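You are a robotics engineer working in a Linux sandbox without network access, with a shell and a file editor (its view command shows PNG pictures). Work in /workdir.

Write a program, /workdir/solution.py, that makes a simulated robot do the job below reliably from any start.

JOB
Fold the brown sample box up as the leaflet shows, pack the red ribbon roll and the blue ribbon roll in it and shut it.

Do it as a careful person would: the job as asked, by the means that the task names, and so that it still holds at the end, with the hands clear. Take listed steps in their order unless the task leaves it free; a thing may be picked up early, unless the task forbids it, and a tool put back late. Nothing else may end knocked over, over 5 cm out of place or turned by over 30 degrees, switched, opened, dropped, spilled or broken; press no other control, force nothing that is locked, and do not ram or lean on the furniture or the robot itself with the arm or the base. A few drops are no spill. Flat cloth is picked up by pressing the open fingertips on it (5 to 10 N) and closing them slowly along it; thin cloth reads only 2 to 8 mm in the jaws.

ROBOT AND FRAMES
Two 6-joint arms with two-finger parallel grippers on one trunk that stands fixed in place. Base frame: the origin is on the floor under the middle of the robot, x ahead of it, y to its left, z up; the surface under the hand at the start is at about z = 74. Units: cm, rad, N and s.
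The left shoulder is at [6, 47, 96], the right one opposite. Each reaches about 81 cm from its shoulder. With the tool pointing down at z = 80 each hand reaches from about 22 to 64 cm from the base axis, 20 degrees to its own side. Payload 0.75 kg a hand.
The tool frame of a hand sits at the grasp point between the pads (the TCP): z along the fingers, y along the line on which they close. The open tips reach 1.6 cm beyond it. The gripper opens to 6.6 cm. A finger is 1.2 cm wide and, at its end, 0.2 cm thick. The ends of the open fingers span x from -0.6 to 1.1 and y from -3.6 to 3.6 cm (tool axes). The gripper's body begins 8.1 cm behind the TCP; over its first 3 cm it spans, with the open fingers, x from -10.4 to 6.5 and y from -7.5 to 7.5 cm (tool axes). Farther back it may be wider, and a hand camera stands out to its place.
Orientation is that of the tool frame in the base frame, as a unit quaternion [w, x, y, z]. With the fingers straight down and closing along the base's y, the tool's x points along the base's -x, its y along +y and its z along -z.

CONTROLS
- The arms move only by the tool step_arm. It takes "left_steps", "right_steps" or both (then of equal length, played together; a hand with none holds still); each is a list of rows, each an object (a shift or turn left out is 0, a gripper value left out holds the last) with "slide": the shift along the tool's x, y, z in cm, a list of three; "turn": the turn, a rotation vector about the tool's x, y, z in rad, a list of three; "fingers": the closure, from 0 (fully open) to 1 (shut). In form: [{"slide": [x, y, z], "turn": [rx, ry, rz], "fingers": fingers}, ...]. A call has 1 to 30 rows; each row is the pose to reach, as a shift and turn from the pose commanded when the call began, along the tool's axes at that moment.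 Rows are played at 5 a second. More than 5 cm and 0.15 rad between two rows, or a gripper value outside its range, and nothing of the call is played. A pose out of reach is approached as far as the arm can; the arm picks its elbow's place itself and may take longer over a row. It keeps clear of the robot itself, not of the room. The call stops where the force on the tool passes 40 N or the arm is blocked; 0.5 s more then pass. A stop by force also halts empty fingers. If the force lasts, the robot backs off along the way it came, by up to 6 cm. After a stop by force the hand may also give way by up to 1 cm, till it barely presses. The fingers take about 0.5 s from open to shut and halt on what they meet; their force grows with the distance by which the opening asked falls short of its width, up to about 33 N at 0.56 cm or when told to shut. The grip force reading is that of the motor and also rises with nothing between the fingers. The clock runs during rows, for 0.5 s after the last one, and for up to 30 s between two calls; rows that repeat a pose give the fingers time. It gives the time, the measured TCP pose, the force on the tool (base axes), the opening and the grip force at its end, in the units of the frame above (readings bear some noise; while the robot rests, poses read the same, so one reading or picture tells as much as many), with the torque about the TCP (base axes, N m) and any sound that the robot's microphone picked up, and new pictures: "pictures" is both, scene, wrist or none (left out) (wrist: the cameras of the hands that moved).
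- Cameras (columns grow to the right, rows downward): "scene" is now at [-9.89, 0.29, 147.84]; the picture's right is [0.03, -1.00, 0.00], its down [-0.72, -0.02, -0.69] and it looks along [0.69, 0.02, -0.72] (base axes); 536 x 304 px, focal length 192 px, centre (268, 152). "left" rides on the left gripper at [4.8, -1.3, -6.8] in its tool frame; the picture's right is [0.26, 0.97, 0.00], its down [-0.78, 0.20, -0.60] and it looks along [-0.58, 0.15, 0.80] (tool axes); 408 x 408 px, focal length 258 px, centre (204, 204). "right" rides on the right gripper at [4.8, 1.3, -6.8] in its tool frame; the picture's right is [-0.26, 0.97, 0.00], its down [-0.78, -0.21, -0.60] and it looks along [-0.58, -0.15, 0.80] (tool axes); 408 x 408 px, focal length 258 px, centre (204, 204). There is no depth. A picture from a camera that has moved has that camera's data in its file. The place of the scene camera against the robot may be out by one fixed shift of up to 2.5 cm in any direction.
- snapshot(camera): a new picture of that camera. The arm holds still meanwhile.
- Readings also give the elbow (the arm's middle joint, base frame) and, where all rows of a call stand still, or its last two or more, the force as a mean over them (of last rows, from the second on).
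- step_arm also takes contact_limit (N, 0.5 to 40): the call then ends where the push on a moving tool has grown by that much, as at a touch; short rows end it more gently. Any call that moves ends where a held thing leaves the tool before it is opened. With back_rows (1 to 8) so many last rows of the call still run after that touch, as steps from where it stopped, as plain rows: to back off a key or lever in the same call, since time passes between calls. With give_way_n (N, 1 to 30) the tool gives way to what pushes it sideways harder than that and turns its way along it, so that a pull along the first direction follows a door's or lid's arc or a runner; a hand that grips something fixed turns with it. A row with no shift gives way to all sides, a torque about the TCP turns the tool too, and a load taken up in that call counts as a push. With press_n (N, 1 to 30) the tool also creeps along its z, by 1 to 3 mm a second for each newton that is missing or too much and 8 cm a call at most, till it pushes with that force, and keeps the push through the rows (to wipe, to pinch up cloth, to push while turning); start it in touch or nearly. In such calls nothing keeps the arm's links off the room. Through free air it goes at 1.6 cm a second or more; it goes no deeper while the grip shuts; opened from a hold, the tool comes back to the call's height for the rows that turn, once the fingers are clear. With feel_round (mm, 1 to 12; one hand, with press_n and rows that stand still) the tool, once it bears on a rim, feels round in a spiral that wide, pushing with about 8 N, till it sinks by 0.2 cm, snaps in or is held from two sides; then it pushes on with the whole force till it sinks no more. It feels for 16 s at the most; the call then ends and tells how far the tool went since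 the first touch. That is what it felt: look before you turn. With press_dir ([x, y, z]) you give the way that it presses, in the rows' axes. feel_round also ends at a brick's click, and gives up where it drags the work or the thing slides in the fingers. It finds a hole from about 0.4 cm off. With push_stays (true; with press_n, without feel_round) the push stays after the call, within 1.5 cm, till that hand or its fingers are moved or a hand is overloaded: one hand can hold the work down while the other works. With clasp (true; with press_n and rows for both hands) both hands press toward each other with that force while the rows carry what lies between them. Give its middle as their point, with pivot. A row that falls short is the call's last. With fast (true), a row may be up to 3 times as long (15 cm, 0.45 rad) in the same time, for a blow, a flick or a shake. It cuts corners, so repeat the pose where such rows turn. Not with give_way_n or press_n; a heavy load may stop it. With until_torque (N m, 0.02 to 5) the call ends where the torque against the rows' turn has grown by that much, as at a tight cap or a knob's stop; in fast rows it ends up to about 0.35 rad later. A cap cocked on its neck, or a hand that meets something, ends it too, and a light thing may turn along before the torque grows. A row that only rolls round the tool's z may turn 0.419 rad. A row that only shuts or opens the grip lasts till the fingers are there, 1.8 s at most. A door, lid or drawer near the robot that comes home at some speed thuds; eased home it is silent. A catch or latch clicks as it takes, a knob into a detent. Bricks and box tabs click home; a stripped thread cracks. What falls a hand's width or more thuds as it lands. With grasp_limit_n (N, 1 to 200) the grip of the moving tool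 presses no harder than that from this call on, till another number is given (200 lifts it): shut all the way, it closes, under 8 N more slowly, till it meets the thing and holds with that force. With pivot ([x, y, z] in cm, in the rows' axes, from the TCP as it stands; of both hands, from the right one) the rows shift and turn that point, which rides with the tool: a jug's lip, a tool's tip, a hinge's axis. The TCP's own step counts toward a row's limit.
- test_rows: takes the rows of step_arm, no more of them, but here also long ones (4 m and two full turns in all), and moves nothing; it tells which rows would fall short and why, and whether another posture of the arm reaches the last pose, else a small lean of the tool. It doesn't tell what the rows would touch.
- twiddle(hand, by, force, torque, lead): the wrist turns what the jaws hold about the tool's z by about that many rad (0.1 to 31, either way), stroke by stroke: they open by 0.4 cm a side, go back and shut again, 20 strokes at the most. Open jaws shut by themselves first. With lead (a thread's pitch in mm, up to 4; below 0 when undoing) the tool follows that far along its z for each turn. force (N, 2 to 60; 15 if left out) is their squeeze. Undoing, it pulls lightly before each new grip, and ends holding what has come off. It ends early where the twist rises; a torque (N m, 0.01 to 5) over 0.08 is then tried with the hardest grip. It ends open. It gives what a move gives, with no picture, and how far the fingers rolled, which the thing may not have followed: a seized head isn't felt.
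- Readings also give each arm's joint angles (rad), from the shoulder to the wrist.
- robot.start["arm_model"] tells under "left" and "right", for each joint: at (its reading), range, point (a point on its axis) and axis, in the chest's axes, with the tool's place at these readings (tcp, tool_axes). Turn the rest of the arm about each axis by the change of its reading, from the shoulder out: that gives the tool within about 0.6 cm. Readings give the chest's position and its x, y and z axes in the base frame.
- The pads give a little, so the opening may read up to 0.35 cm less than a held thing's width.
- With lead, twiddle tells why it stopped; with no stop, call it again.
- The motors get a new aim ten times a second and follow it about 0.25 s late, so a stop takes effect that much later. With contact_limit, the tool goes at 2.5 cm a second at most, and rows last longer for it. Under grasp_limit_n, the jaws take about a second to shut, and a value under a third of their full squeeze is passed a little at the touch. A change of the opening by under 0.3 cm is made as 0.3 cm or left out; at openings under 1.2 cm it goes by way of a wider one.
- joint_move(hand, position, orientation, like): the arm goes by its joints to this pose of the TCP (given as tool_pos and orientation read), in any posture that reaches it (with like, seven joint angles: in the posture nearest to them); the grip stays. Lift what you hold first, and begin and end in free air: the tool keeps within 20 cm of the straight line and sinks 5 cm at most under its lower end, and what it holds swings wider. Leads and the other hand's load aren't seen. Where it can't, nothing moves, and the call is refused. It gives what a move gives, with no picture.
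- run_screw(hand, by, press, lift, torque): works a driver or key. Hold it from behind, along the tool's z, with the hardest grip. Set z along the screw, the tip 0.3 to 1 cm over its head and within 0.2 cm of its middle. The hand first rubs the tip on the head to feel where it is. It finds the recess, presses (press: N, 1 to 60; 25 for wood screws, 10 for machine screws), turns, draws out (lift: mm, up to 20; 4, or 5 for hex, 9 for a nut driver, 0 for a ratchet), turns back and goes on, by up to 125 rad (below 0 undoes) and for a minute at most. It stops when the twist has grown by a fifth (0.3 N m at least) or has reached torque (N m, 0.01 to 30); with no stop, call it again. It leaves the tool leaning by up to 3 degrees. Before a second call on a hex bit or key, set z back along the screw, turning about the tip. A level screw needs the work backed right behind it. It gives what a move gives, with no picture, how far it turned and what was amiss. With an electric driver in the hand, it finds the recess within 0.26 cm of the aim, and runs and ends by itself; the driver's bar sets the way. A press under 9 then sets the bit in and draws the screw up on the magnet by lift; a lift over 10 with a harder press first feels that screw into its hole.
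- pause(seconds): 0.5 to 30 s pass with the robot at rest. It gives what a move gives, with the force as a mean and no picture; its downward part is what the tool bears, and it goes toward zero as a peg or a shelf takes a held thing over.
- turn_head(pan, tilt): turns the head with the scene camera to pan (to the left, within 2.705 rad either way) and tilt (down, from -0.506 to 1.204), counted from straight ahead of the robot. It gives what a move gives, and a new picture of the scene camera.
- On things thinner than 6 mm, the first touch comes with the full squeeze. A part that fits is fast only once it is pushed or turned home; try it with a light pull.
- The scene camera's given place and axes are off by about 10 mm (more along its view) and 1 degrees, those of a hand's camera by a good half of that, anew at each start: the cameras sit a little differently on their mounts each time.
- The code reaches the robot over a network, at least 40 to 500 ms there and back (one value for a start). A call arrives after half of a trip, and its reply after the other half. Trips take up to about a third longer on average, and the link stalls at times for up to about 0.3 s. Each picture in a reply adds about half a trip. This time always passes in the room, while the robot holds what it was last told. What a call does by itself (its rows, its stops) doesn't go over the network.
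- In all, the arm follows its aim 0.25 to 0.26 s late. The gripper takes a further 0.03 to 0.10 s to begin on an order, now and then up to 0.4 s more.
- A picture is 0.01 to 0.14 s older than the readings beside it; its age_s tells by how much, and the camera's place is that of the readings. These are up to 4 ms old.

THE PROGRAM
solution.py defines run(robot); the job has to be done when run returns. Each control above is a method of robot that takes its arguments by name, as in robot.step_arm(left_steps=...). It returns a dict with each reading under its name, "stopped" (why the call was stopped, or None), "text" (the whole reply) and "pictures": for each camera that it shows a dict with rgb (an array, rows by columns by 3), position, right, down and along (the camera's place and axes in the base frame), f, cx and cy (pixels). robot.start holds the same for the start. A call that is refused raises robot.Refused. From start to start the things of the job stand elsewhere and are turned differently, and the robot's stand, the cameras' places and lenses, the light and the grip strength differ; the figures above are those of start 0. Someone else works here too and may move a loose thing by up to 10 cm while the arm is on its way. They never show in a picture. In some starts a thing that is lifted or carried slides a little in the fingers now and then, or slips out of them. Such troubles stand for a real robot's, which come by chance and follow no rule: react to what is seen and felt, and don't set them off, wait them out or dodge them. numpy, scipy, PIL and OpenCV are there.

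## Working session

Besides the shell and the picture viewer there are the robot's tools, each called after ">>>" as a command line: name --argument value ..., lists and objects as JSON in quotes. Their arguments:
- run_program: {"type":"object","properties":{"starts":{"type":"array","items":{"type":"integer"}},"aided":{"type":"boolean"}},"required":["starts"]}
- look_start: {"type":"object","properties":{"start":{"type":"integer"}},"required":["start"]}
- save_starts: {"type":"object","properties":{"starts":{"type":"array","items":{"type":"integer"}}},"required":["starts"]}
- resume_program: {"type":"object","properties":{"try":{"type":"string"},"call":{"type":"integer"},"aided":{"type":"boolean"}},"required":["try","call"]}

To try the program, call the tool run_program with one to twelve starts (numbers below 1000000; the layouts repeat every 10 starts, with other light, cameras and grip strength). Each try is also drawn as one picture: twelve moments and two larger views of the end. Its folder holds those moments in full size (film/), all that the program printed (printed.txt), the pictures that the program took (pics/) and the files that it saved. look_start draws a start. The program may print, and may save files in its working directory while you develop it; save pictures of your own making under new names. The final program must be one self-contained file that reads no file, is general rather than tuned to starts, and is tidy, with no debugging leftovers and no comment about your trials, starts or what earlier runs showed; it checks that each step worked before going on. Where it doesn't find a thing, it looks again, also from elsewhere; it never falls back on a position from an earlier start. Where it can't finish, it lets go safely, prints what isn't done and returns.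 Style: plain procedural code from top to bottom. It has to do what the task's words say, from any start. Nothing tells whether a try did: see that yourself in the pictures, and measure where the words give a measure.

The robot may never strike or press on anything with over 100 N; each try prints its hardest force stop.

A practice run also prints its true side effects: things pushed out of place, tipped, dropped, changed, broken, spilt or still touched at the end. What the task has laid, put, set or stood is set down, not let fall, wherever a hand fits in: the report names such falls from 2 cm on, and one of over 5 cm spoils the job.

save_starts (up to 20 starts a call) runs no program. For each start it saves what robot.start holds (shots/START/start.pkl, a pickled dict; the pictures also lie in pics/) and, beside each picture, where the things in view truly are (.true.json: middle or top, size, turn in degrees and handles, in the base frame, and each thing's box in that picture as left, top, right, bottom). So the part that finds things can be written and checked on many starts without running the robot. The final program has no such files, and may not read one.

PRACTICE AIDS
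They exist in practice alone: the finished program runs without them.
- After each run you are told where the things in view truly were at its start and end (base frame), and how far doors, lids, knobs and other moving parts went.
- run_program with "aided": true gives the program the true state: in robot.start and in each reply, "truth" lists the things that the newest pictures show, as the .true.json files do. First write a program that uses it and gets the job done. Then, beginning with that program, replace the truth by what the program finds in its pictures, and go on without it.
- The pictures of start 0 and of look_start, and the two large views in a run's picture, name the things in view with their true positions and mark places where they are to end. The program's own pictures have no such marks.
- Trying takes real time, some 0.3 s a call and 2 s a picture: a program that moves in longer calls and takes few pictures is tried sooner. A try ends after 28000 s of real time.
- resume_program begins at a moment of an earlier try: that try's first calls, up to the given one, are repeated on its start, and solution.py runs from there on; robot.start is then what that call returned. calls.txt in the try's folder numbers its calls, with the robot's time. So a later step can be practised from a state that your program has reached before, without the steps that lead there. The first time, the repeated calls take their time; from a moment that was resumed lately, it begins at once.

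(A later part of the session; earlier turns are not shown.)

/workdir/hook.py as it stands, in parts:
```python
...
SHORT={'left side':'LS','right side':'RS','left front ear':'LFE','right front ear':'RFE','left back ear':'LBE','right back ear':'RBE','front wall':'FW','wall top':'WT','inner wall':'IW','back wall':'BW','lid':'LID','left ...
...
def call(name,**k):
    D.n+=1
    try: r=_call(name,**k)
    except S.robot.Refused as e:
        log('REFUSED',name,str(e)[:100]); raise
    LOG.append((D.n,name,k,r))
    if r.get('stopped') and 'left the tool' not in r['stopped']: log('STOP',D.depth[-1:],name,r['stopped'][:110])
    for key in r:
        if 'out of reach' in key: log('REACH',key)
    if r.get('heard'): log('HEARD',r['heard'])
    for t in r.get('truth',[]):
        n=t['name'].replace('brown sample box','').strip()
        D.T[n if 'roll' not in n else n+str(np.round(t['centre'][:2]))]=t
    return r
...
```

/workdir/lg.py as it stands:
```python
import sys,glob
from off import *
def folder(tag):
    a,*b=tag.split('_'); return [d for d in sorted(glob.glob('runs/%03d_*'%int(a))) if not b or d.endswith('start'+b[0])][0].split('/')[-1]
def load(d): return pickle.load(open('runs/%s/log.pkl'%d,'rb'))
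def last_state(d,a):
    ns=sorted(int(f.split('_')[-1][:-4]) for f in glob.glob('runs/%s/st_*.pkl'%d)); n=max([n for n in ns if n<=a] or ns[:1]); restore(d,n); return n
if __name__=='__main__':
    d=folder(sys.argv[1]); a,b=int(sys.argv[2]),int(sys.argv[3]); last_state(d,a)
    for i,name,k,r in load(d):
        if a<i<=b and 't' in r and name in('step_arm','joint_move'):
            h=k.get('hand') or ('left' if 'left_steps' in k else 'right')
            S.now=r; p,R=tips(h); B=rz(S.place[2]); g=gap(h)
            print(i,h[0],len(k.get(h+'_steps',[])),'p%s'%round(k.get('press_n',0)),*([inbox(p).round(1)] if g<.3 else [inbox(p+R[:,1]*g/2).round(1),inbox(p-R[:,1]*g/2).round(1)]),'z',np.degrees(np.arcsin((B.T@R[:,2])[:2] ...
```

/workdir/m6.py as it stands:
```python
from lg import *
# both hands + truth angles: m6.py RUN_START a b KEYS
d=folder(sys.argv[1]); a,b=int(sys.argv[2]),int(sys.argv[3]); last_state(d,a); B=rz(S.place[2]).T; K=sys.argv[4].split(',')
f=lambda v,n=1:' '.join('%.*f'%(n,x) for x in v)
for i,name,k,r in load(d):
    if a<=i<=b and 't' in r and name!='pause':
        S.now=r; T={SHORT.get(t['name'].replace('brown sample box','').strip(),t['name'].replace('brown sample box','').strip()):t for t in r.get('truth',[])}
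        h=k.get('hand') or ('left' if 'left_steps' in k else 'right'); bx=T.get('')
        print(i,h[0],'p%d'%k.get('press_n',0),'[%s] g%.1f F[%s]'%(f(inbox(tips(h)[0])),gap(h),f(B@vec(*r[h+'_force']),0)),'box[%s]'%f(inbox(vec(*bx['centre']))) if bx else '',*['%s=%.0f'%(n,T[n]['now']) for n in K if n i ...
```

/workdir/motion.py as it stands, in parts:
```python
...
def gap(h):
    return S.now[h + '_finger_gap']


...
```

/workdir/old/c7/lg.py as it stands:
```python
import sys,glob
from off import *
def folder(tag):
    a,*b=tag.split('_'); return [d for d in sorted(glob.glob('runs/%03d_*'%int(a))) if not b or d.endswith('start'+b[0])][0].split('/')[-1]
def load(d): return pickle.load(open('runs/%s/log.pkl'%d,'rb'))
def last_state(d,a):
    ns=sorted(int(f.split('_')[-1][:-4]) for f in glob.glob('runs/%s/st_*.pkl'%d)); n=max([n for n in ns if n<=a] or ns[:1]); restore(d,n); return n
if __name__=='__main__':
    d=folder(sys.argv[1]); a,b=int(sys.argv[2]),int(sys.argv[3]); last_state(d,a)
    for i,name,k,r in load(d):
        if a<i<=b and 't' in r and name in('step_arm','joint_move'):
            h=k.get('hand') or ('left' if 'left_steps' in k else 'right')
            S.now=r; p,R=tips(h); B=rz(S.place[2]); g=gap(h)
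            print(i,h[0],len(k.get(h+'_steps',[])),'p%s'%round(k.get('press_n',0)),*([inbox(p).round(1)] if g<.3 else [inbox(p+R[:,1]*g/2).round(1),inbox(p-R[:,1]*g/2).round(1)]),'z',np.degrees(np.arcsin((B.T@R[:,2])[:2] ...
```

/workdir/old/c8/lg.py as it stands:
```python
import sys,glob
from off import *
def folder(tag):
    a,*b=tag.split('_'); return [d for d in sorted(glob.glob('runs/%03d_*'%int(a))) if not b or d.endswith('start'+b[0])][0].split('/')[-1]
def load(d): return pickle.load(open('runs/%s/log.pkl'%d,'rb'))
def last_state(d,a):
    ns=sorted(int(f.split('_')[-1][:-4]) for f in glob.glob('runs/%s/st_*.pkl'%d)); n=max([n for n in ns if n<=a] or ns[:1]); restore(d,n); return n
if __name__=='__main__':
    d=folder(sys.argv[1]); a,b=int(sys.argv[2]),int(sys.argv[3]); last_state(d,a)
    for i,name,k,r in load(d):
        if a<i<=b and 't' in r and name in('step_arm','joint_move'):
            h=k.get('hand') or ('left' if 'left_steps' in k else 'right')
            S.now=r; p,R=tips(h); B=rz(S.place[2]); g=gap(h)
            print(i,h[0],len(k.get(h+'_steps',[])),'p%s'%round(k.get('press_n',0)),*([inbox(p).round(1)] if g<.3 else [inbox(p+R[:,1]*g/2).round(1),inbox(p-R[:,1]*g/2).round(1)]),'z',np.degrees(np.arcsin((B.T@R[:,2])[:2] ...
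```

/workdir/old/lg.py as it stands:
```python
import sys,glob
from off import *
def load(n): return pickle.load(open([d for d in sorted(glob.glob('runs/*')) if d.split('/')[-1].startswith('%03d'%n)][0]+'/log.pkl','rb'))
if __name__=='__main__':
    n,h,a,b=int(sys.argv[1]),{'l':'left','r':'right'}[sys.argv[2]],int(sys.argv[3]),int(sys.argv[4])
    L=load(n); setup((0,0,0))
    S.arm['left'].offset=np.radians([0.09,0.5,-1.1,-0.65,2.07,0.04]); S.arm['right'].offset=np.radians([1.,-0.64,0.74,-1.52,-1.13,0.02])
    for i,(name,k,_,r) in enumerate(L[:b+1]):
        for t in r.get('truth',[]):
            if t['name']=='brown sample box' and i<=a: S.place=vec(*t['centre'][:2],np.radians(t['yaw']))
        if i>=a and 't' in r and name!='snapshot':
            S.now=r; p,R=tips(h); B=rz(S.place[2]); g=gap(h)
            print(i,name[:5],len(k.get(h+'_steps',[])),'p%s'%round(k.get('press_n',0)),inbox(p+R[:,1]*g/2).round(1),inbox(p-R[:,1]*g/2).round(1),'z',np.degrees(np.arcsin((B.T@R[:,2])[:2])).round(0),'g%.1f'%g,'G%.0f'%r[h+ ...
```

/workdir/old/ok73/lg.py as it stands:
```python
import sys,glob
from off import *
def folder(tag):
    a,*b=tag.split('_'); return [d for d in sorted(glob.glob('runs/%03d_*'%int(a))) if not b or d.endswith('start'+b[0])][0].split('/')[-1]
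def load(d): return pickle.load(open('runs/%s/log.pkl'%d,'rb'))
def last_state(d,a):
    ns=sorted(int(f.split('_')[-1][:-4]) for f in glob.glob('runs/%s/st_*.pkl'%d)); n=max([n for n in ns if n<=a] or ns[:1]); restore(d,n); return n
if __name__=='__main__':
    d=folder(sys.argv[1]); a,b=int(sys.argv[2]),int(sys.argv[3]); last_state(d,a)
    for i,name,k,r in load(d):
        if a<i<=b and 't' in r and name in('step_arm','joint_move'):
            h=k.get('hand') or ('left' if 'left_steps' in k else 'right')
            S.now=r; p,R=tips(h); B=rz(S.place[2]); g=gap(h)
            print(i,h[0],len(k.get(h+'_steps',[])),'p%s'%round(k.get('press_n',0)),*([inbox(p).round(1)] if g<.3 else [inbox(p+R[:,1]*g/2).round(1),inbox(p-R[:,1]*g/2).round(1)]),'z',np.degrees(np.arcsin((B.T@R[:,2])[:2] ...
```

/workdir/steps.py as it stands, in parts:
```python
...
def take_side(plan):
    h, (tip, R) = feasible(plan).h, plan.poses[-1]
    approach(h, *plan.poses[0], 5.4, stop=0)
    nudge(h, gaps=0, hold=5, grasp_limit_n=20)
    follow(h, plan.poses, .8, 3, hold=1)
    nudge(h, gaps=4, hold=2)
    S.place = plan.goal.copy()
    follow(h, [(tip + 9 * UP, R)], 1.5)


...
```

```bash
cd /workdir; echo 35 fail; python3 m6.py 76_35 1044 1056 BW,LID,FL; echo 35 ok; python3 m6.py 76_35 1077 1089 BW,LID,FL; echo 38 fail; python3 m6.py 76_38 1115 1127 BW,LID,FL; echo 39 ok;  python3 m6.py 76_39 1114 1126 BW,LID,FL; echo 30 ok;  python3 m6.py 76_30 1179 1192 BW,LID,FL
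```

```text
35 fail
1044 l p0 [0.1 -4.1 15.6] g4.9 F[-10 11 1] box[0.5 -1.5 0.1] BW=90 LID=48 FL=50  
1045 l p0 [0.2 -5.3 12.8] g4.6 F[-9 10 0] box[0.5 -1.4 0.1] BW=90 LID=56 FL=64  
1046 l p0 [0.1 -5.6 11.4] g4.6 F[1 -0 2] box[0.5 -1.3 0.1] BW=90 LID=61 FL=71  
1047 l p0 [0.1 -5.5 11.1] g4.1 F[-7 7 -1] box[0.5 -1.3 0.1] BW=90 LID=62 FL=84  
1048 l p0 [-0.1 -5.4 11.1] g3.8 F[-7 5 -0] box[0.4 -1.3 0.1] BW=90 LID=62 FL=96  
1049 l p0 [-0.3 -5.6 9.9] g3.4 F[-8 5 -2] box[0.4 -1.3 0.1] BW=89 LID=65 FL=107  
1050 l p0 [-0.2 -6.0 8.2] g3.4 F[-1 0 3] box[0.4 -1.2 0.1] BW=90 LID=72 FL=107  
1051 l p0 [-0.1 -6.3 6.6] g3.4 F[-2 -0 3] box[0.5 -1.2 0.1] BW=90 LID=79 FL=107  
1052 l p0 [-0.1 -6.5 6.9] g3.4 F[6 -6 1] box[0.5 -1.3 0.1] BW=89 LID=81 FL=94  
1053 l p0 [0.1 -11.3 16.0] g3.4 F[-7 6 -2] box[0.6 -1.9 0.1] BW=81 LID=60 FL=61  
1054 r p0 [0.1 11.5 15.5] g6.6 F[-6 -4 -3] box[0.6 -2.1 0.1] BW=50 LID=45 FL=60  
1055 r p0 [0.0 11.7 31.4] g6.6 F[-1 1 -4] box[0.6 -2.1 0.1] LID=45 FL=60  
1056 r p0 [7.1 35.2 25.1] g6.6 F[-6 2 -1] box[0.6 -2.1 0.1] LID=45 FL=60  
35 ok
1077 l p0 [-0.0 -1.9 18.2] g4.9 F[-11 12 2] box[0.5 -1.5 0.1] BW=84 LID=60 FL=60  
1078 l p0 [0.3 -4.0 15.5] g4.9 F[-8 11 0] box[0.5 -1.6 0.1] BW=84 LID=60 FL=60  
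1079 l p0 [0.1 -5.4 12.8] g4.6 F[-7 8 1] box[0.5 -1.7 0.1] BW=84 LID=63 FL=62  
1080 l p0 [0.1 -5.5 11.5] g4.6 F[0 1 4] box[0.5 -1.7 0.1] BW=84 LID=66 FL=72  
1081 l p0 [-0.0 -5.5 11.1] g4.1 F[-8 8 -2] box[0.4 -1.6 0.1] BW=84 LID=67 FL=83  
1082 l p0 [-0.1 -5.4 11.0] g3.7 F[-8 5 -1] box[0.3 -1.6 0.1] BW=84 LID=67 FL=95  
1083 l p0 [-0.3 -5.6 10.0] g3.5 F[-6 4 -0] box[0.3 -1.6 0.1] BW=85 LID=71 FL=105  
1084 l p0 [-0.1 -6.1 8.2] g3.5 F[-2 0 4] box[0.3 -1.5 0.1] BW=86 LID=76 FL=104  
1085 l p0 [-0.0 -6.3 6.5] g3.5 F[-2 -0 3] box[0.5 -1.4 0.1] BW=86 LID=82 FL=104  
1086 l p0 [-0.1 -6.5 6.7] g3.4 F[5 -7 2] box[0.4 -1.5 0.1] BW=87 LID=83 FL=92  
1087 l p0 [0.2 -11.4 16.1] g3.4 F[-7 5 -1] box[0.5 -1.5 0.1] BW=87 LID=84 FL=92  
1088 r p0 [0.0 11.4 15.3] g6.6 F[-6 -4 -3] box[0.5 -1.5 0.1] BW=87 LID=84 FL=92  
1089 r p0 [6.9 37.0 24.9] g6.6 F[-6 1 -0] box[0.5 -1.5 0.1] BW=87 LID=84 FL=92  
38 fail
1115 l p0 [0.1 -4.2 15.6] g5.0 F[-6 14 1] box[0.4 -0.5 0.1] BW=90 LID=51 FL=50  
1116 l p0 [0.1 -5.7 12.9] g4.7 F[-6 11 1] box[0.4 -0.5 0.1] BW=90 LID=54 FL=64  
1117 l p0 [0.1 -5.7 11.9] g4.4 F[0 1 4] box[0.4 -0.5 0.1] BW=90 LID=57 FL=73  
1118 l p0 [0.0 -5.5 11.3] g4.1 F[-5 10 -0] box[0.4 -0.5 0.1] BW=90 LID=60 FL=86  
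1119 l p0 [-0.0 -5.4 11.0] g3.9 F[-6 7 -1] box[0.4 -0.5 0.1] BW=90 LID=60 FL=97  
1120 l p0 [-0.1 -5.6 9.8] g3.3 F[-5 4 -2] box[0.4 -0.5 0.1] BW=90 LID=65 FL=108  
1121 l p0 [-0.1 -6.3 8.1] g3.3 F[-0 0 3] box[0.4 -0.4 0.1] BW=90 LID=72 FL=104  
1122 l p0 [-0.1 -6.4 6.4] g3.3 F[-1 -0 4] box[0.4 -0.4 0.1] BW=90 LID=80 FL=105  
1123 l p0 [-0.1 -6.6 6.7] g3.3 F[4 -8 3] box[0.4 -0.5 0.1] BW=88 LID=82 FL=94  
1124 l p0 [-0.1 -11.6 15.9] g3.3 F[-6 7 -2] box[0.5 -1.1 0.1] BW=82 LID=61 FL=62  
1125 r p0 [0.7 11.5 15.2] g6.4 F[-8 -2 -3] box[0.5 -1.3 0.1] BW=51 LID=46 FL=62  
1126 r p0 [13.1 33.3 35.1] g6.4 F[-5 2 2] box[0.5 -1.3 0.1] BW=51 LID=46 FL=62  
1127 r p0 [12.9 33.4 24.8] g6.4 F[-0 0 4] box[0.5 -1.3 0.1] BW=51 LID=46 FL=62  
39 ok
1114 l p0 [0.2 -4.4 15.5] g5.0 F[-6 12 0] box[0.7 -0.3 0.1] BW=90 LID=51 FL=50  
1115 l p0 [0.3 -5.5 12.8] g4.7 F[-6 11 0] box[0.7 -0.3 0.1] BW=90 LID=57 FL=62  
1116 l p0 [0.2 -5.7 11.6] g4.4 F[0 0 3] box[0.7 -0.3 0.1] BW=90 LID=60 FL=73  
1117 l p0 [0.2 -5.6 11.1] g4.2 F[-5 10 -0] box[0.7 -0.3 0.1] BW=90 LID=62 FL=86  
1118 l p0 [0.0 -5.4 11.1] g3.8 F[-6 7 -1] box[0.7 -0.3 0.1] BW=90 LID=62 FL=99  
1119 l p0 [0.0 -5.6 10.0] g3.5 F[-4 6 -1] box[0.7 -0.3 0.1] BW=89 LID=68 FL=109  
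1120 l p0 [0.0 -6.1 8.1] g3.5 F[-0 -1 4] box[0.6 -0.2 0.1] BW=89 LID=76 FL=106  
1121 l p0 [0.0 -6.5 6.5] g3.5 F[-0 -1 5] box[0.6 -0.2 0.1] BW=89 LID=81 FL=103  
1122 l p0 [-0.2 -6.6 6.9] g3.3 F[4 -8 2] box[0.6 -0.3 0.1] BW=88 LID=82 FL=93  
1123 l p0 [0.2 -11.6 16.0] g3.3 F[-5 6 -3] box[0.6 -0.5 0.1] BW=86 LID=82 FL=92  
1124 r p0 [0.7 11.4 15.2] g6.4 F[-7 -3 -3] box[0.6 -0.5 0.1] BW=86 LID=82 FL=92  
1125 r p0 [0.7 11.6 31.1] g6.4 F[-1 -1 -4] box[0.6 -0.5 0.1] BW=86 LID=82 FL=92  
1126 r p0 [13.4 33.4 25.1] g6.4 F[-5 2 -1] box[0.6 -0.5 0.1] BW=86 LID=82 FL=92  
30 ok
1179 l p0 [0.1 -5.6 13.3] g4.7 F[-9 10 -0] box[0.2 -1.3 0.1] BW=90 LID=55 FL=69  
1180 l p0 [-0.0 -5.9 12.1] g4.4 F[-1 1 3] box[0.1 -1.2 0.1] BW=90 LID=59 FL=74  
1181 l p0 [-0.1 -5.7 11.4] g4.1 F[7 -8 2] box[0.0 -1.0 0.1] BW=90 LID=60 FL=83  
1182 l p0 [-0.2 -5.4 10.9] g3.8 F[-10 8 -1] box[-0.1 -1.0 0.1] BW=90 LID=61 FL=97  
1183 l p0 [-0.4 -5.8 9.9] g3.5 F[-8 6 -1] box[-0.1 -1.0 0.1] BW=90 LID=66 FL=104  
1184 l p0 [-0.3 -5.8 9.9] g3.5 F[-9 6 -3] box[-0.1 -1.0 0.1] BW=90 LID=65 FL=104  
1185 l p0 [-0.2 -5.8 9.8] g3.5 F[-9 5 -2] box[-0.1 -1.0 0.1] BW=90 LID=65 FL=104  
1186 l p0 [-0.1 -6.1 8.3] g3.3 F[-2 0 3] box[0.0 -1.0 0.1] BW=90 LID=72 FL=107  
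1187 l p0 [-0.0 -6.3 6.5] g3.3 F[-1 -1 4] box[0.0 -1.0 0.1] BW=90 LID=80 FL=107  
1188 l p0 [0.1 -6.5 6.8] g3.3 F[7 -7 1] box[0.2 -1.2 0.1] BW=89 LID=82 FL=94  
1189 l p0 [0.4 -11.2 15.9] g3.3 F[-6 5 -2] box[0.2 -1.4 0.1] BW=86 LID=80 FL=92  
1190 r p0 [-0.1 11.4 15.6] g6.4 F[-5 -5 -4] box[0.2 -1.4 0.1] BW=86 LID=80 FL=92  
1191 l p0 [13.6 -37.8 23.1] g3.3 F[-5 -2 -2] box[0.2 -1.4 0.1] BW=86 LID=80 FL=92  
1192 l p0 [13.6 -37.8 23.1] g6.6 F[-5 -1 -2] box[0.2 -1.4 0.1] BW=86 LID=80 FL=92  
```

```bash
cd /workdir; python3 m6.py 76_30 623 650 FW,WT,IW | head -24; for s in 31 32 33 34 35 37 38 39; do n=$(grep -m1 " roll_over" runs/076_start$s/dev.txt | cut -d' ' -f1); echo == $s; python3 m6.py 76_$s $((n+10)) $((n+32)) FW,WT,IW | awk '{print}' | grep -v "g0.0" | grep -v g6.6 | head -9 | cut -c1-110; done
```

```text
624 l p0 [0.1 -16.2 13.5] g6.6 F[6 -4 2] box[-0.1 -0.3 0.1] FW=36 WT=1 IW=29  
625 l p0 [0.0 -16.1 13.5] g0.0 F[5 -3 2] box[-0.1 -0.3 0.1] FW=36 WT=1 IW=29  
626 l p0 [0.3 -16.3 4.4] g0.0 F[5 -2 4] box[-0.1 -0.3 0.1] FW=36 WT=1 IW=29  
627 l p0 [-0.0 -14.3 5.5] g0.0 F[3 -2 -2] box[-0.2 -0.4 0.1] FW=36 WT=1 IW=29  
628 l p0 [-0.1 -12.4 6.3] g3.0 F[6 -8 4] box[-0.2 -0.4 0.1] FW=58 WT=2 IW=31  
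629 l p0 [-0.3 -9.8 6.0] g6.0 F[5 -7 2] box[-0.2 -0.4 0.1] FW=82 WT=5 IW=37  
630 l p0 [-0.3 -8.1 5.3] g6.3 F[6 -9 5] box[-0.2 -0.4 0.1] FW=91 WT=10 IW=48  
631 l p0 [-0.4 -7.5 4.3] g6.3 F[6 -10 6] box[-0.2 -0.4 0.1] FW=92 WT=15 IW=69  
632 l p0 [-0.4 -7.4 4.3] g6.3 F[-3 0 5] box[-0.2 -0.4 0.1] FW=92 WT=15 IW=71  
633 l p0 [-0.2 -7.2 3.3] g5.6 F[4 -7 6] box[-0.2 -0.4 0.1] FW=91 WT=15 IW=98  
634 l p0 [-0.3 -7.0 3.1] g5.6 F[2 -3 6] box[-0.2 -0.4 0.1] FW=91 WT=14 IW=100  
635 l p0 [-0.1 -6.8 3.3] g4.1 F[1 -2 7] box[-0.2 -0.4 0.1] FW=89 WT=14 IW=108  
636 l p0 [-0.2 -7.0 2.9] g4.1 F[-5 10 11] box[-0.2 -0.4 0.1] FW=90 WT=17 IW=111  
637 l p0 [-0.1 -7.0 2.9] g2.8 F[1 -1 11] box[-0.2 -0.5 0.1] FW=89 WT=26 IW=114  
638 l p0 [-0.1 -7.3 2.7] g2.3 F[-1 3 11] box[-0.2 -0.5 0.1] FW=90 WT=33 IW=116  
639 l p0 [-0.1 -7.7 2.1] g1.3 F[0 -1 0] box[-0.2 -0.5 0.1] FW=90 WT=52 IW=120 STOP 
640 l p0 [-0.1 -7.7 2.2] g1.2 F[-3 3 3] box[-0.2 -0.5 0.1] FW=90 WT=52 IW=120  
641 l p0 [2.1 -7.6 3.8] g1.8 F[-7 10 -4] box[-0.1 -0.5 0.1] FW=89 WT=40 IW=115  
642 l p0 [2.3 -7.7 3.3] g1.7 F[-1 1 0] box[-0.1 -0.5 0.1] FW=90 WT=43 IW=117 STOP 
643 l p0 [2.4 -7.6 3.3] g1.7 F[-1 1 5] box[-0.1 -0.5 0.1] FW=90 WT=43 IW=117  
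644 l p0 [2.9 -7.6 2.3] g1.7 F[3 -7 4] box[-0.1 -0.6 0.1] FW=90 WT=46 IW=121  
645 r p6 [0.2 4.3 0.5] g0.0 F[4 2 9] box[-0.1 -0.6 0.1] FW=90 WT=45 IW=121  
646 r p0 [1.4 5.3 7.3] g0.0 F[0 0 -4] box[0.0 -0.5 0.1] FW=90 WT=45 IW=120  
647 r p0 [1.6 5.4 7.2] g0.0 F[-7 -5 -3] box[0.0 -0.5 0.1] FW=90 WT=45 IW=120  
== 31
604 l p0 [-0.6 -13.1 6.3] g2.9 F[0 -2 -4] box[-0.4 -0.2 0.1] FW=60 WT=2 IW=24  
605 l p0 [-0.6 -10.1 6.1] g6.0 F[5 -6 3] box[-0.4 -0.2 0.1] FW=85 WT=5 IW=31  
606 l p0 [-0.7 -8.6 5.2] g6.3 F[5 -7 5] box[-0.4 -0.2 0.1] FW=91 WT=11 IW=45  
607 l p0 [-0.7 -8.1 4.2] g6.3 F[4 -7 6] box[-0.4 -0.2 0.1] FW=92 WT=24 IW=57  
608 l p0 [-0.7 -8.1 4.2] g6.3 F[-5 1 5] box[-0.4 -0.2 0.1] FW=92 WT=25 IW=58  
609 l p0 [-0.8 -7.9 3.8] g5.6 F[5 -8 10] box[-0.4 -0.2 0.1] FW=91 WT=21 IW=82  
610 l p0 [-0.7 -7.7 3.2] g5.7 F[-4 -0 11] box[-0.4 -0.2 0.1] FW=91 WT=21 IW=89  
611 l p0 [-0.8 -7.4 3.3] g4.1 F[3 -4 16] box[-0.4 -0.2 0.1] FW=91 WT=21 IW=99  
612 l p0 [-0.8 -7.5 2.9] g4.2 F[-4 5 16] box[-0.4 -0.2 0.1] FW=91 WT=23 IW=103  
== 32
604 l p0 [-0.3 -12.9 6.5] g3.0 F[-1 -2 -5] box[-0.5 0.6 0.1] FW=61 WT=2 IW=20  
605 l p0 [-0.3 -10.1 6.0] g6.0 F[5 -6 2] box[-0.5 0.5 0.1] FW=87 WT=4 IW=24  
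606 l p0 [-0.4 -8.7 5.2] g6.3 F[7 -8 5] box[-0.5 0.5 0.1] FW=92 WT=11 IW=40  
607 l p0 [-0.4 -8.5 5.1] g6.3 F[7 -8 5] box[-0.5 0.5 0.1] FW=92 WT=13 IW=42  
608 l p0 [-0.4 -7.9 4.0] g6.3 F[6 -8 7] box[-0.5 0.5 0.1] FW=93 WT=35 IW=49  
609 l p0 [-0.7 -7.4 4.2] g5.6 F[7 -11 16] box[-0.5 0.5 0.1] FW=93 WT=38 IW=52  
610 l p0 [-0.7 -7.3 4.0] g5.7 F[4 -10 28] box[-0.5 0.5 0.1] FW=93 WT=38 IW=54  
611 l p0 [-0.8 -6.7 4.6] g4.0 F[-3 3 2] box[-0.5 0.5 0.1] FW=92 WT=37 IW=56 STOP 
612 l p0 [-0.9 -6.7 4.7] g5.5 F[-2 2 2] box[-0.5 0.6 0.1] FW=92 WT=36 IW=52  
== 33
678 l p0 [-0.3 -12.6 6.5] g3.0 F[1 -2 -4] box[-0.1 -0.2 0.1] FW=65 WT=2 IW=19  
679 l p0 [-0.4 -10.0 6.0] g6.0 F[6 -7 3] box[-0.1 -0.2 0.1] FW=90 WT=4 IW=24  
680 l p0 [-0.6 -8.4 5.2] g6.5 F[6 -9 5] box[-0.1 -0.2 0.1] FW=93 WT=14 IW=43  
681 l p0 [-0.5 -8.4 5.1] g6.5 F[5 -9 4] box[-0.1 -0.2 0.1] FW=94 WT=14 IW=43  
682 l p0 [-0.6 -7.7 4.2] g6.5 F[7 -10 8] box[-0.1 -0.2 0.1] FW=94 WT=32 IW=48  
684 l p0 [-0.6 -7.4 4.4] g5.6 F[9 -15 21] box[-0.1 -0.2 0.1] FW=94 WT=35 IW=54  
685 l p0 [-0.7 -7.2 4.2] g5.6 F[5 -17 35] box[-0.1 -0.2 0.1] FW=94 WT=36 IW=54  
686 l p0 [-0.9 -6.6 4.8] g4.5 F[-2 1 3] box[-0.2 -0.1 0.1] FW=93 WT=37 IW=53 STOP 
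687 l p0 [-0.9 -6.6 4.7] g6.0 F[-4 3 1] box[-0.2 -0.1 0.1] FW=92 WT=36 IW=50  
== 34
615 l p0 [-0.3 -12.6 6.5] g3.0 F[2 -3 -1] box[-0.2 -0.9 0.1] FW=59 WT=2 IW=27  
616 l p0 [-0.5 -9.7 6.0] g6.0 F[5 -4 3] box[-0.2 -0.9 0.1] FW=82 WT=5 IW=35  
617 l p0 [-0.5 -8.2 5.4] g6.3 F[4 -5 4] box[-0.2 -0.9 0.1] FW=91 WT=9 IW=44  
618 l p0 [-0.5 -7.7 4.3] g6.3 F[3 -6 6] box[-0.2 -0.9 0.1] FW=91 WT=15 IW=65  
619 l p0 [-0.5 -7.7 4.1] g6.4 F[-2 1 6] box[-0.2 -0.9 0.1] FW=91 WT=15 IW=68  
620 l p0 [-0.4 -7.4 3.4] g5.6 F[4 -6 7] box[-0.2 -0.9 0.1] FW=91 WT=13 IW=95  
621 l p0 [-0.5 -7.3 3.1] g5.6 F[0 -1 9] box[-0.2 -0.9 0.1] FW=91 WT=12 IW=98  
622 l p0 [-0.5 -7.0 3.4] g4.2 F[1 -2 12] box[-0.2 -0.9 0.1] FW=90 WT=13 IW=105  
623 l p0 [-0.5 -7.2 3.0] g4.2 F[-4 7 16] box[-0.2 -0.9 0.1] FW=91 WT=16 IW=108  
== 35
564 l p0 [-0.5 -13.1 6.6] g3.0 F[3 -2 -4] box[-0.2 -1.1 0.1] FW=61 WT=2 IW=23  
565 l p0 [-0.7 -10.3 6.1] g6.0 F[6 -6 2] box[-0.2 -1.2 0.1] FW=85 WT=4 IW=30  
566 l p0 [-0.6 -8.8 5.3] g6.3 F[6 -8 4] box[-0.2 -1.2 0.1] FW=91 WT=10 IW=45  
567 l p0 [-0.7 -8.8 5.3] g6.3 F[0 -4 3] box[-0.2 -1.2 0.1] FW=91 WT=10 IW=45  
568 l p0 [-0.6 -8.1 4.2] g6.3 F[5 -6 6] box[-0.2 -1.2 0.1] FW=93 WT=22 IW=63  
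569 l p0 [-0.8 -7.8 4.0] g5.6 F[7 -10 16] box[-0.2 -1.2 0.1] FW=93 WT=23 IW=71  
570 l p0 [-0.9 -7.6 3.9] g5.6 F[1 -7 25] box[-0.2 -1.2 0.1] FW=93 WT=24 IW=72  
571 l p0 [-0.9 -7.1 4.5] g4.0 F[12 -14 32] box[-0.2 -1.2 0.1] FW=92 WT=23 IW=76  
572 l p0 [-0.8 -7.1 4.3] g4.1 F[2 -2 32] box[-0.2 -1.2 0.1] FW=92 WT=23 IW=78  
== 37
611 l p0 [-0.7 -12.8 6.6] g3.0 F[2 -2 -3] box[-0.5 -0.9 0.1] FW=62 WT=2 IW=22  
612 l p0 [-0.7 -10.1 6.0] g6.0 F[6 -7 2] box[-0.5 -0.9 0.1] FW=87 WT=4 IW=28  
613 l p0 [-0.7 -8.7 5.2] g6.2 F[5 -7 5] box[-0.5 -0.9 0.1] FW=92 WT=11 IW=44  
614 l p0 [-0.7 -8.5 5.2] g6.5 F[5 -8 4] box[-0.5 -0.9 0.1] FW=93 WT=12 IW=44  
615 l p0 [-0.7 -7.8 4.0] g6.5 F[5 -8 6] box[-0.5 -0.9 0.1] FW=93 WT=29 IW=55  
616 l p0 [-0.8 -7.4 4.2] g5.6 F[10 -14 18] box[-0.5 -0.9 0.1] FW=93 WT=29 IW=60  
617 l p0 [-1.0 -7.3 4.1] g5.6 F[3 -9 26] box[-0.5 -0.9 0.1] FW=93 WT=29 IW=62  
618 l p0 [-0.9 -6.8 4.6] g4.0 F[15 -23 42] box[-0.5 -0.9 0.1] FW=93 WT=29 IW=66  
619 l p0 [-1.0 -6.8 4.6] g4.0 F[-1 1 26] box[-0.6 -0.9 0.1] FW=93 WT=29 IW=67  
== 38
564 l p0 [-0.3 -13.0 6.4] g3.0 F[1 -2 -6] box[-0.5 -0.2 0.1] FW=60 WT=2 IW=24  
565 l p0 [-0.4 -10.0 6.0] g6.0 F[4 -5 4] box[-0.5 -0.2 0.1] FW=85 WT=4 IW=30  
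566 l p0 [-0.4 -8.5 5.2] g6.3 F[7 -8 4] box[-0.5 -0.2 0.1] FW=92 WT=11 IW=44  
567 l p0 [-0.5 -7.9 4.2] g6.3 F[7 -7 5] box[-0.5 -0.2 0.1] FW=93 WT=25 IW=56  
568 l p0 [-0.6 -7.5 4.2] g5.6 F[8 -11 17] box[-0.5 -0.2 0.1] FW=93 WT=27 IW=63  
569 l p0 [-0.7 -7.4 4.0] g5.6 F[5 -8 26] box[-0.5 -0.2 0.1] FW=93 WT=27 IW=65  
570 l p0 [-0.8 -6.7 4.6] g4.0 F[-4 3 3] box[-0.5 -0.1 0.1] FW=92 WT=27 IW=68 STOP 
571 l p0 [-0.9 -6.7 4.6] g5.5 F[-4 4 1] box[-0.5 -0.1 0.1] FW=92 WT=25 IW=64  
572 l p0 [-0.7 -8.5 16.3] g5.5 F[1 -0 -5] box[-0.5 -0.2 0.1] FW=52 WT=12 IW=35  
== 39
610 l p0 [-0.5 -12.9 6.5] g3.0 F[1 -2 -4] box[-0.3 0.3 0.1] FW=61 WT=2 IW=23  
611 l p0 [-0.6 -12.7 6.6] g3.0 F[3 -3 -2] box[-0.3 0.3 0.1] FW=63 WT=2 IW=23  
612 l p0 [-0.6 -10.0 6.0] g6.0 F[5 -6 4] box[-0.3 0.3 0.1] FW=87 WT=4 IW=29  
613 l p0 [-0.5 -8.5 5.1] g6.3 F[5 -8 4] box[-0.3 0.2 0.1] FW=91 WT=12 IW=47  
614 l p0 [-0.6 -7.9 4.2] g6.3 F[5 -6 6] box[-0.3 0.2 0.1] FW=92 WT=31 IW=55  
615 l p0 [-0.7 -7.5 3.9] g5.7 F[7 -9 12] box[-0.3 0.2 0.1] FW=92 WT=37 IW=63  
616 l p0 [-0.4 -7.6 2.5] g5.7 F[-3 3 6] box[-0.3 0.2 0.1] FW=90 WT=37 IW=87  
617 l p0 [-0.3 -7.4 2.4] g4.1 F[3 -4 7] box[-0.3 0.2 0.1] FW=88 WT=36 IW=99  
618 l p0 [-0.1 -7.5 2.4] g4.1 F[-8 10 0] box[-0.3 0.2 0.1] FW=89 WT=36 IW=103  
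```

```bash
cd /workdir; cat > m7.py <<'E'
from lg import *
# roll_over summary: m7.py RUN
import re
for d in sorted(glob.glob('runs/%03d_*'%int(sys.argv[1]))):
    dd=d.split('/')[-1]; txt=open(d+'/dev.txt').read(); L=load(dd)
    for m in re.finditer(r'(\d+) roll_over',txt):
        n=int(m[1]); last={}; rows=[]
        for i,name,k,r in L:
            for t in r.get('truth',[]):
                if 'now' in t: last[SHORT.get(t['name'].replace('brown sample box','').strip())]=t['now']
            if i>n and name=='step_arm' and k.get('grasp_limit_n')==200 and len(rows)<16 and not (rows and i>rows[-1][0]+2):
                h='left' if 'left_steps' in k else 'right'
                rows.append((i,dict(last),r[h+'_force'][2],r[h+'_finger_gap'],r.get('stopped')))
        f=lambda s:' '.join('%s%.0f'%(k,s.get(k,-1)) for k in ('LS','RS','LFE','RFE','FW','WT','IW'))
        w=max(rows,key=lambda x:x[2]); a=[x for x in rows if x[3]<5.8 and x[1]['FW']>85]
        print(dd[-2:],n,'|',f(rows[0][1]),'|',f(a[0][1]) if a else '','| maxF %.0f'%w[2],'end',' '.join('%s%.0f'%(k,rows[-1][1][k]) for k in('WT','IW')),'STOP' if rows[-1][4] and 'left the' not in rows[-1][4] else '')
E
python3 m7.py 76; python3 m7.py 75
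```

```text
30 612 | LS82 RS85 LFE84 RFE84 FW36 WT1 IW29 | LS82 RS83 LFE92 RFE92 FW91 WT15 IW98 | maxF 11 end WT52 IW120 
31 588 | LS81 RS83 LFE83 RFE85 FW36 WT1 IW24 | LS80 RS82 LFE93 RFE96 FW91 WT21 IW82 | maxF 16 end WT55 IW121 
32 588 | LS82 RS82 LFE83 RFE86 FW38 WT1 IW20 | LS81 RS82 LFE108 RFE111 FW93 WT38 IW52 | maxF 28 end WT37 IW56 STOP
32 653 | LS82 RS82 LFE83 RFE86 FW51 WT18 IW28 | LS83 RS82 LFE94 RFE93 FW90 WT38 IW71 | maxF 10 end WT52 IW122 
33 662 | LS80 RS84 LFE84 RFE85 FW40 WT1 IW19 | LS81 RS81 LFE112 RFE119 FW94 WT35 IW54 | maxF 35 end WT37 IW53 STOP
33 728 | LS80 RS84 LFE84 RFE85 FW52 WT18 IW27 | LS81 RS83 LFE94 RFE96 FW91 WT26 IW80 | maxF 13 end WT50 IW121 
34 599 | LS81 RS83 LFE83 RFE85 FW36 WT1 IW26 | LS80 RS82 LFE92 RFE92 FW91 WT13 IW95 | maxF 16 end WT40 IW117 
35 548 | LS80 RS82 LFE86 RFE86 FW38 WT1 IW22 | LS81 RS81 LFE104 RFE108 FW93 WT23 IW71 | maxF 32 end WT47 IW123 
36 652 | LS82 RS78 LFE87 RFE84 FW37 WT1 IW18 | LS77 RS78 LFE122 RFE118 FW96 WT40 IW40 | maxF 32 end WT28 IW66 
37 595 | LS80 RS83 LFE84 RFE84 FW38 WT1 IW21 | LS80 RS81 LFE108 RFE116 FW93 WT29 IW60 | maxF 42 end WT22 IW80 STOP
37 663 | LS80 RS84 LFE84 RFE84 FW51 WT14 IW45 | LS83 RS83 LFE89 RFE89 FW86 WT23 IW92 | maxF 9 end WT53 IW121 
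38 548 | LS82 RS80 LFE85 RFE86 FW37 WT1 IW23 | LS81 RS80 LFE110 RFE105 FW93 WT27 IW63 | maxF 26 end WT27 IW68 STOP
38 612 | LS82 RS80 LFE85 RFE86 FW51 WT12 IW35 | LS82 RS80 LFE96 RFE94 FW91 WT23 IW78 | maxF 12 end WT50 IW121 
39 594 | LS84 RS84 LFE85 RFE85 FW38 WT1 IW22 | LS83 RS83 LFE100 RFE100 FW92 WT37 IW63 | maxF 12 end WT55 IW121 
20 641 | LS81 RS83 LFE83 RFE84 FW42 WT1 IW14 | LS81 RS81 LFE106 RFE108 FW93 WT38 IW50 | maxF 24 end WT52 IW121 
21 571 | LS83 RS84 LFE85 RFE87 FW39 WT1 IW22 | LS82 RS83 LFE97 RFE99 FW91 WT35 IW68 | maxF 10 end WT48 IW122 
22 541 | LS82 RS81 LFE80 RFE86 FW38 WT1 IW21 | LS80 RS80 LFE107 RFE111 FW93 WT31 IW56 | maxF 32 end WT32 IW57 STOP
22 605 | LS82 RS81 LFE80 RFE86 FW50 WT14 IW29 | LS81 RS81 LFE93 RFE94 FW91 WT25 IW79 | maxF 16 end WT55 IW121 
23 539 | LS83 RS83 LFE83 RFE84 FW38 WT1 IW21 | LS81 RS81 LFE97 RFE98 FW92 WT26 IW74 | maxF 14 end WT55 IW120 
24 564 | LS80 RS82 LFE84 RFE85 FW37 WT1 IW23 | LS79 RS81 LFE97 RFE101 FW92 WT18 IW75 | maxF 30 end WT47 IW122 
25 615 | LS83 RS84 LFE83 RFE85 FW39 WT1 IW19 | LS82 RS82 LFE94 RFE96 FW91 WT34 IW71 | maxF 12 end WT53 IW122 
26 649 | LS84 RS83 LFE81 RFE84 FW34 WT1 IW22 | LS82 RS82 LFE94 RFE95 FW91 WT31 IW75 | maxF 13 end WT46 IW123 
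27 599 | LS81 RS80 LFE83 RFE85 FW38 WT1 IW20 | LS79 RS79 LFE111 RFE115 FW94 WT28 IW56 | maxF 33 end WT31 IW56 STOP
27 663 | LS81 RS80 LFE83 RFE85 FW51 WT13 IW28 | LS80 RS80 LFE94 RFE94 FW91 WT24 IW75 | maxF 18 end WT51 IW123 
28 542 | LS82 RS83 LFE83 RFE85 FW38 WT1 IW22 | LS81 RS82 LFE101 RFE105 FW92 WT30 IW64 | maxF 29 end WT54 IW121 
29 615 | LS83 RS83 LFE85 RFE86 FW37 WT1 IW25 | LS82 RS82 LFE101 RFE102 FW92 WT34 IW65 | maxF 18 end WT55 IW121 
```

```bash
cd /workdir; sed -n '/^def tuck_pose/,$p' old/r75/lid.py; cat pack.py
```

```text
def tuck_pose(R, lid, flap, shift=0.):
    """Pose and opening with one fingertip on the flap and the other on the lid."""
    state = list(zip(LID, (88, lid, flap)))
    lower, upper = spot('lid flap', state, 0, 31.1, -.05)[0], spot('lid', state, 0, 26.1, -.05)[0]
    opening = np.linalg.norm(upper - lower)
    pitch = max(np.degrees(np.arcsin((upper - lower)[2] / opening)), 8)
    return *astride(lower + way(0, shift), R, way(0, 1), way(1, 0), pitch, opening), opening


def press_pose(R, height, pitch, opening, shift=0.):
    """Pose and opening with the rear fingertip on the lid."""
    return *astride(at(0, shift - 4.4, height), R, way(0, -1), way(1, 0), pitch, opening), opening


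def plan_tuck(h, other):
    obstacles, choices = work_balls(LID), []
    for tilt in (-30, -15, 0, 15, 30):
        for flip in (1, -1):
            R = about(way(0, 1), tilt) @ frame(-UP, way(0, flip))
            poses = [tuck_pose(R, 42, 25), tuck_pose(R, AJAR, 50), tuck_pose(R, 80, TUCKED), press_pose(R, *PRESSING[-1])]
            choices.append(option(comfort(h, [pose[:2] for pose in poses], 4, obstacles, other), (tilt / 50) ** 2, h=h, R=R))
    return best_of(choices)


def plan_shut(h, now):
    """This hand works at the front of the box, the other behind it."""
    stop = plan_backstop(h)
    if stop.margin > -1:
        stop.close = depend(stop, plan_push(OTHER[h], arm_balls(h, solve(h, *stop.pose), 5), now, True))
    if stop.margin > -1:
        rear = arm_balls(OTHER[h], solve(OTHER[h], *stop.close.poses[-1]), FULL_GAP)
        stop.tuck = depend(stop, plan_tuck(h, rear))
    return stop


def plan_lid():
    """A hold for raising the back wall, at a place where the lid can later be shut too."""
    choices = []
    for h in HANDS:
        hold = plan_tray_hold(h)
        hold.score = 2 * hold.margin
        if hold.margin > 0:
            for part in (plan_lift(hold), plan_push(OTHER[h], hold.balls, vec(20, 15)), plan_shut(h, vec(33, 17))):
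                depend(hold, part)
        choices.append(hold)
    return best_of(choices)


def lift_lid():
    plan = feasible(plan_lift(held(plan_lid)))
    h, (tip, R) = plan.h, plan.poses[0]
    arrive(h, tip - 9 * R[:, 2], R)
    S.expected = {'back wall': 18, 'lid': 15, 'lid flap': 48}
    follow(h, [(tip - 4 * R[:, 2], R), (tip, R)], 1.5, gaps=4.5)
    nudge(h, gaps=0, hold=4, grasp_limit_n=200)
    for pose in plan.poses[1:-1]:
        strive(h, *pose, 0, 1, 1.5)
    tip, R = plan.poses[-1]
    follow(h, [(tip, R)], 1.5)
    nudge(h, gaps=FULL_GAP, hold=2)
    follow(h, [(tip - 7 * R[:, 2], R)], 1.5)


def push_lid(plan):
    h, (tip, R) = plan.h, plan.poses[0]
    arrive(h, tip + way(0, 5, 8), R)
    follow(h, [(tip + way(0, 3), R), (tip, R)], 1.5, gaps=plan.gaps[0])
    for pose, opening in zip(plan.poses[1:], plan.gaps[1:]):
        strive(h, *pose, opening, 2, 2.5)


def lid_state():
    return vec(S.angles['back wall'], S.angles['lid'])


def raise_back_wall():
    hold = held(plan_lid)
    plan = feasible(plan_push(OTHER[hold.h], hold.balls, lid_state()))
    S.expected = {'back wall': 32, 'lid': 17}
    push_lid(plan)
    tip, R = tips(plan.h)
    follow(plan.h, [(tip + way(0, 5, 2), R), (tip + way(0, 14, 1), R)], 1.5)
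    let_up()


def shut_lid():
    """One hand closes the lid most of the way and backs the box. The other pushes the flap in with one finger
    while its second finger brings the lid down."""
    plan = feasible(best_of([plan_shut(h, lid_state()) for h in HANDS]))
    h, rear, (tip, R) = plan.h, plan.close.h, plan.pose
    arrive(h, tip + way(0, -3, 9), R)
    follow(h, [(tip + way(0, -2), R), (tip, R)], 1.5, gaps=5)
    S.busy, S.expected = {h}, {'back wall': 89, 'lid': 93, 'lid flap': 87}
    push_lid(plan.close)
    follow(h, [(tip + way(0, -3), R), (tip + way(0, -7, 4), R)], 1.5)
    R = plan.tuck.R

    def slack():
        """How far the finger behind the back wall has let the box go back."""
        point, turned = tips(rear)
        return (point - at(0, 8.3)) @ way(0, 1) + abs(turned[:, 1] @ way(0, 1)) * gap(rear) / 2

    def tuck(lid, flap, further=0.):
        """How far the hand ends above its aim."""
        tip, turned, opening = tuck_pose(R, lid, flap, slack() + further)
        strive(h, tip, turned, opening, 3, 3)
        if gap(h) > opening + .7:       # the flap's edge has slipped in between the jaws
            raise Upset
        return (tips(h)[0] - tip)[2]

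    tip, turned, opening = tuck_pose(R, 42, 25)
    follow(h, [(tip + 2 * UP, turned)], 1.5, gaps=opening)
    for state in ((42, 25), (52, 35), (AJAR - 2, 50), (AJAR, 65), (AJAR, 80), (AJAR, 93)):
        tuck(*state)
    for further in (0, .35, .7, 1.05):
        if [tuck(lid, TUCKED, further) for lid in (AJAR + 4, 73, 79)][-1] < .6:
            break
    else:
        raise Upset
    press_home(h, R, PRESSING, slack())
    tip, turned = tips(rear)
    follow(rear, [(tip + way(0, 2, 3), turned), (tip + way(0, 6, 9), turned)], 1)
    S.busy = set()
    leave_lid(h)


def press_home(h, R, steps, shift=0.):
    for step in steps:
        tip, turned, opening = press_pose(R, *step, shift)
        strive(h, tip, turned, opening, 2, 2)
    if tips(h)[0][2] > tip[2] + .5:
        raise Upset


def leave_lid(h):
    """Let go, and give the lid time to spring open if it will."""
    tip, R = tips(h)
    follow(h, [(tip + 3 * UP, R), (tip + way(0, -3, 9), R)], 1)
    call('pause', seconds=8)


def press_lid():
    """For a lid that has its flap inside but stands a little open."""
    plan = feasible(best_of([plan_tuck(h, None) for h in HANDS]))
    approach(plan.h, *press_pose(plan.R, *PRESSING[-1]), stop=5)
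    S.expected = {'back wall': 88, 'lid': 93}
    press_home(plan.h, plan.R, PRESSING[-2:])
    leave_lid(plan.h)


# ---------------------------------------------------------------- the rolls

BERTHS = (-3.3, -1), (3.3, -1)


def packed(colour):
    return colour in S.rolls and (np.abs(in_box(S.rolls[colour])) < 6).all()


def vantage(tip, R):
    """A place over that grip from which the hand's camera shows the whole roll."""
    return tip + 9 * UP + R[:, 0] * max(-9 * R[2, 0] - 1.3, 0)


def plan_grip(h, colour, point, lean, obstacles, picking=False):
    """The best way for the open fingers to stand round that roll there, at this lean."""
    others = np.array([(*p, TABLE + 1, 2.9) for c, p in S.rolls.items() if c != colour] + [(0, 0, 0, 0)])
    choices = []
    for heading in range(0, 360, 15):
        across = about(UP, heading) @ way(0, 1)
        R = about(across, lean) @ frame(-UP, across)
        tip = point + .49 * abs(np.sin(np.radians(lean))) * UP + .4 * R[:, 2] / -R[2, 2] * (1, 1, 0) * (abs(lean) < 40)
        margin = comfort(h, [(tip, R), (tip + 8 * UP, R)] + [(vantage(tip, R), R)] * picking, FULL_GAP, obstacles)
        if margin > 0:
            balls = arm_balls(h, solve(h, tip, R), FULL_GAP)
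            margin = min(margin, ball_gap(balls, others) + .6, ball_gap(balls, obstacles[obstacles[:, 3] < 1]) + .6)
        choices.append(option(margin, abs(lean) / 40, h=h, lean=lean, pose=(tip, R)))
    return best_of(choices)


def plan_picks(colour):
    roll, obstacles = vec(*S.rolls[colour], TABLE + .55), work_balls()
    return [plan_grip(h, colour, roll, lean, obstacles, True)
            for h in HANDS for lean in (0, -12, 12, -24, 24, -35, 35, -43, 43, -50, 50)]


def plan_move(colour, picks, targets):
    """One hand that reaches both the roll and a target at the same lean."""
    obstacles, choices = work_balls(), []
    for pick in picks:
        for target in targets if pick.margin > 0 else ():
            put = plan_grip(pick.h, colour, target + .7 * UP, pick.lean, obstacles)
            choices.append(option(min(pick.margin, put.margin), abs(pick.lean) / 40, h=pick.h, pick=pick.pose, put=put.pose))
    return best_of(choices)


def move_roll(colour, plan):
    h, (tip, R) = plan.h, plan.pick
    arrive(h, tip + 9 * UP, R)
    follow(h, [(vantage(tip, R), R)], 1.5, gaps=FULL_GAP, hold=2)
    found = find_roll(picture(h), colour)
    if not found or np.linalg.norm(found[0] - S.rolls[colour]) > 2:
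        raise Upset
    tip = tip + vec(*(found[0] - S.rolls[colour]), 0)
    follow(h, [(tip + 2.5 * UP, R)], 1.5)
    strive(h, tip + 2.5 * UP, R, FULL_GAP, 2, 1)
    strive(h, tip, R, FULL_GAP, 1, 1)
    nudge(h, gaps=0, hold=4, grasp_limit_n=25)
    if gap(h) < ROLL_WIDTH - .9:
        raise Upset
    S.laden = h
    first, last = (tip + 7.5 * UP, R), (plan.put[0] + 7 * UP, plan.put[1])
    postures = np.linspace(solve(h, *first), solve(h, *last), 7)
    path = [(point, chain(h, q)[1]) for point, q in zip(np.linspace(first[0], last[0], 7), postures)]
    for pose in path + [(plan.put[0] + 1.5 * UP, plan.put[1])]:
        follow(h, [pose], 1.5)
        if gap(h) < ROLL_WIDTH - 1.2:
            S.laden = None
            raise Upset
    strive(h, *plan.put, 0, 2, 1)
    nudge(h, gaps=FULL_GAP, hold=2)
    S.laden = None
    follow(h, [(plan.put[0] + 9 * UP, plan.put[1])], 1.5)


def distance_to_work(centre, goal):
    return min(np.linalg.norm(footprint(place)[:, :2] - centre, axis=1).min() for place in places_between(S.place, goal))


def remoteness(centre):
    return min(np.linalg.norm(centre - S.arm[h].shoulder[:2]) for h in HANDS)


def set_aside(colour, goal, within=80):
    """Move a roll to a handy spot that the box doesn't pass on its way to the goal. False if there is none."""
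    picks, spots = plan_picks(colour), [vec(x, y) for x in range(26, 64, 2) for y in range(-40, 41, 2)]
    for centre in sorted(spots, key=lambda p: np.linalg.norm(p - S.rolls[colour]) + 2 * max(remoteness(p) - 58, 0)):
        if (mapped(S.footing, centre) > 5 and mapped(S.elbow_room, centre) > 7 and remoteness(centre) < within
                and all(np.linalg.norm(centre - S.rolls[other]) > 8.5 for other in S.rolls if other != colour)
                and distance_to_work(centre, goal) > 8.5):
            plan = plan_move(colour, picks, [vec(*centre, TABLE)])
            if plan.margin > .1:
                move_roll(colour, plan)
                return True
    return False


def plan_pack(colour):
    taken = [in_box(S.rolls[other]) for other in COLOURS if packed(other)]
    berths = [at(*berth, CARD) for berth in BERTHS if all(np.linalg.norm(berth - place) > 4 for place in taken)]
    return plan_move(colour, plan_picks(colour), berths)


def pack(colour):
    """Straight into the box if that can be done; else the roll is first fetched nearer, or the box is moved."""
    seek_roll(colour)
    plan = plan_pack(colour)
    if plan.margin > .3:
        move_roll(colour, plan)
    elif not set_aside(colour, S.place, remoteness(S.rolls[colour]) - 4):
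        move_roll(colour, arrange(plan_pack, colour))
```

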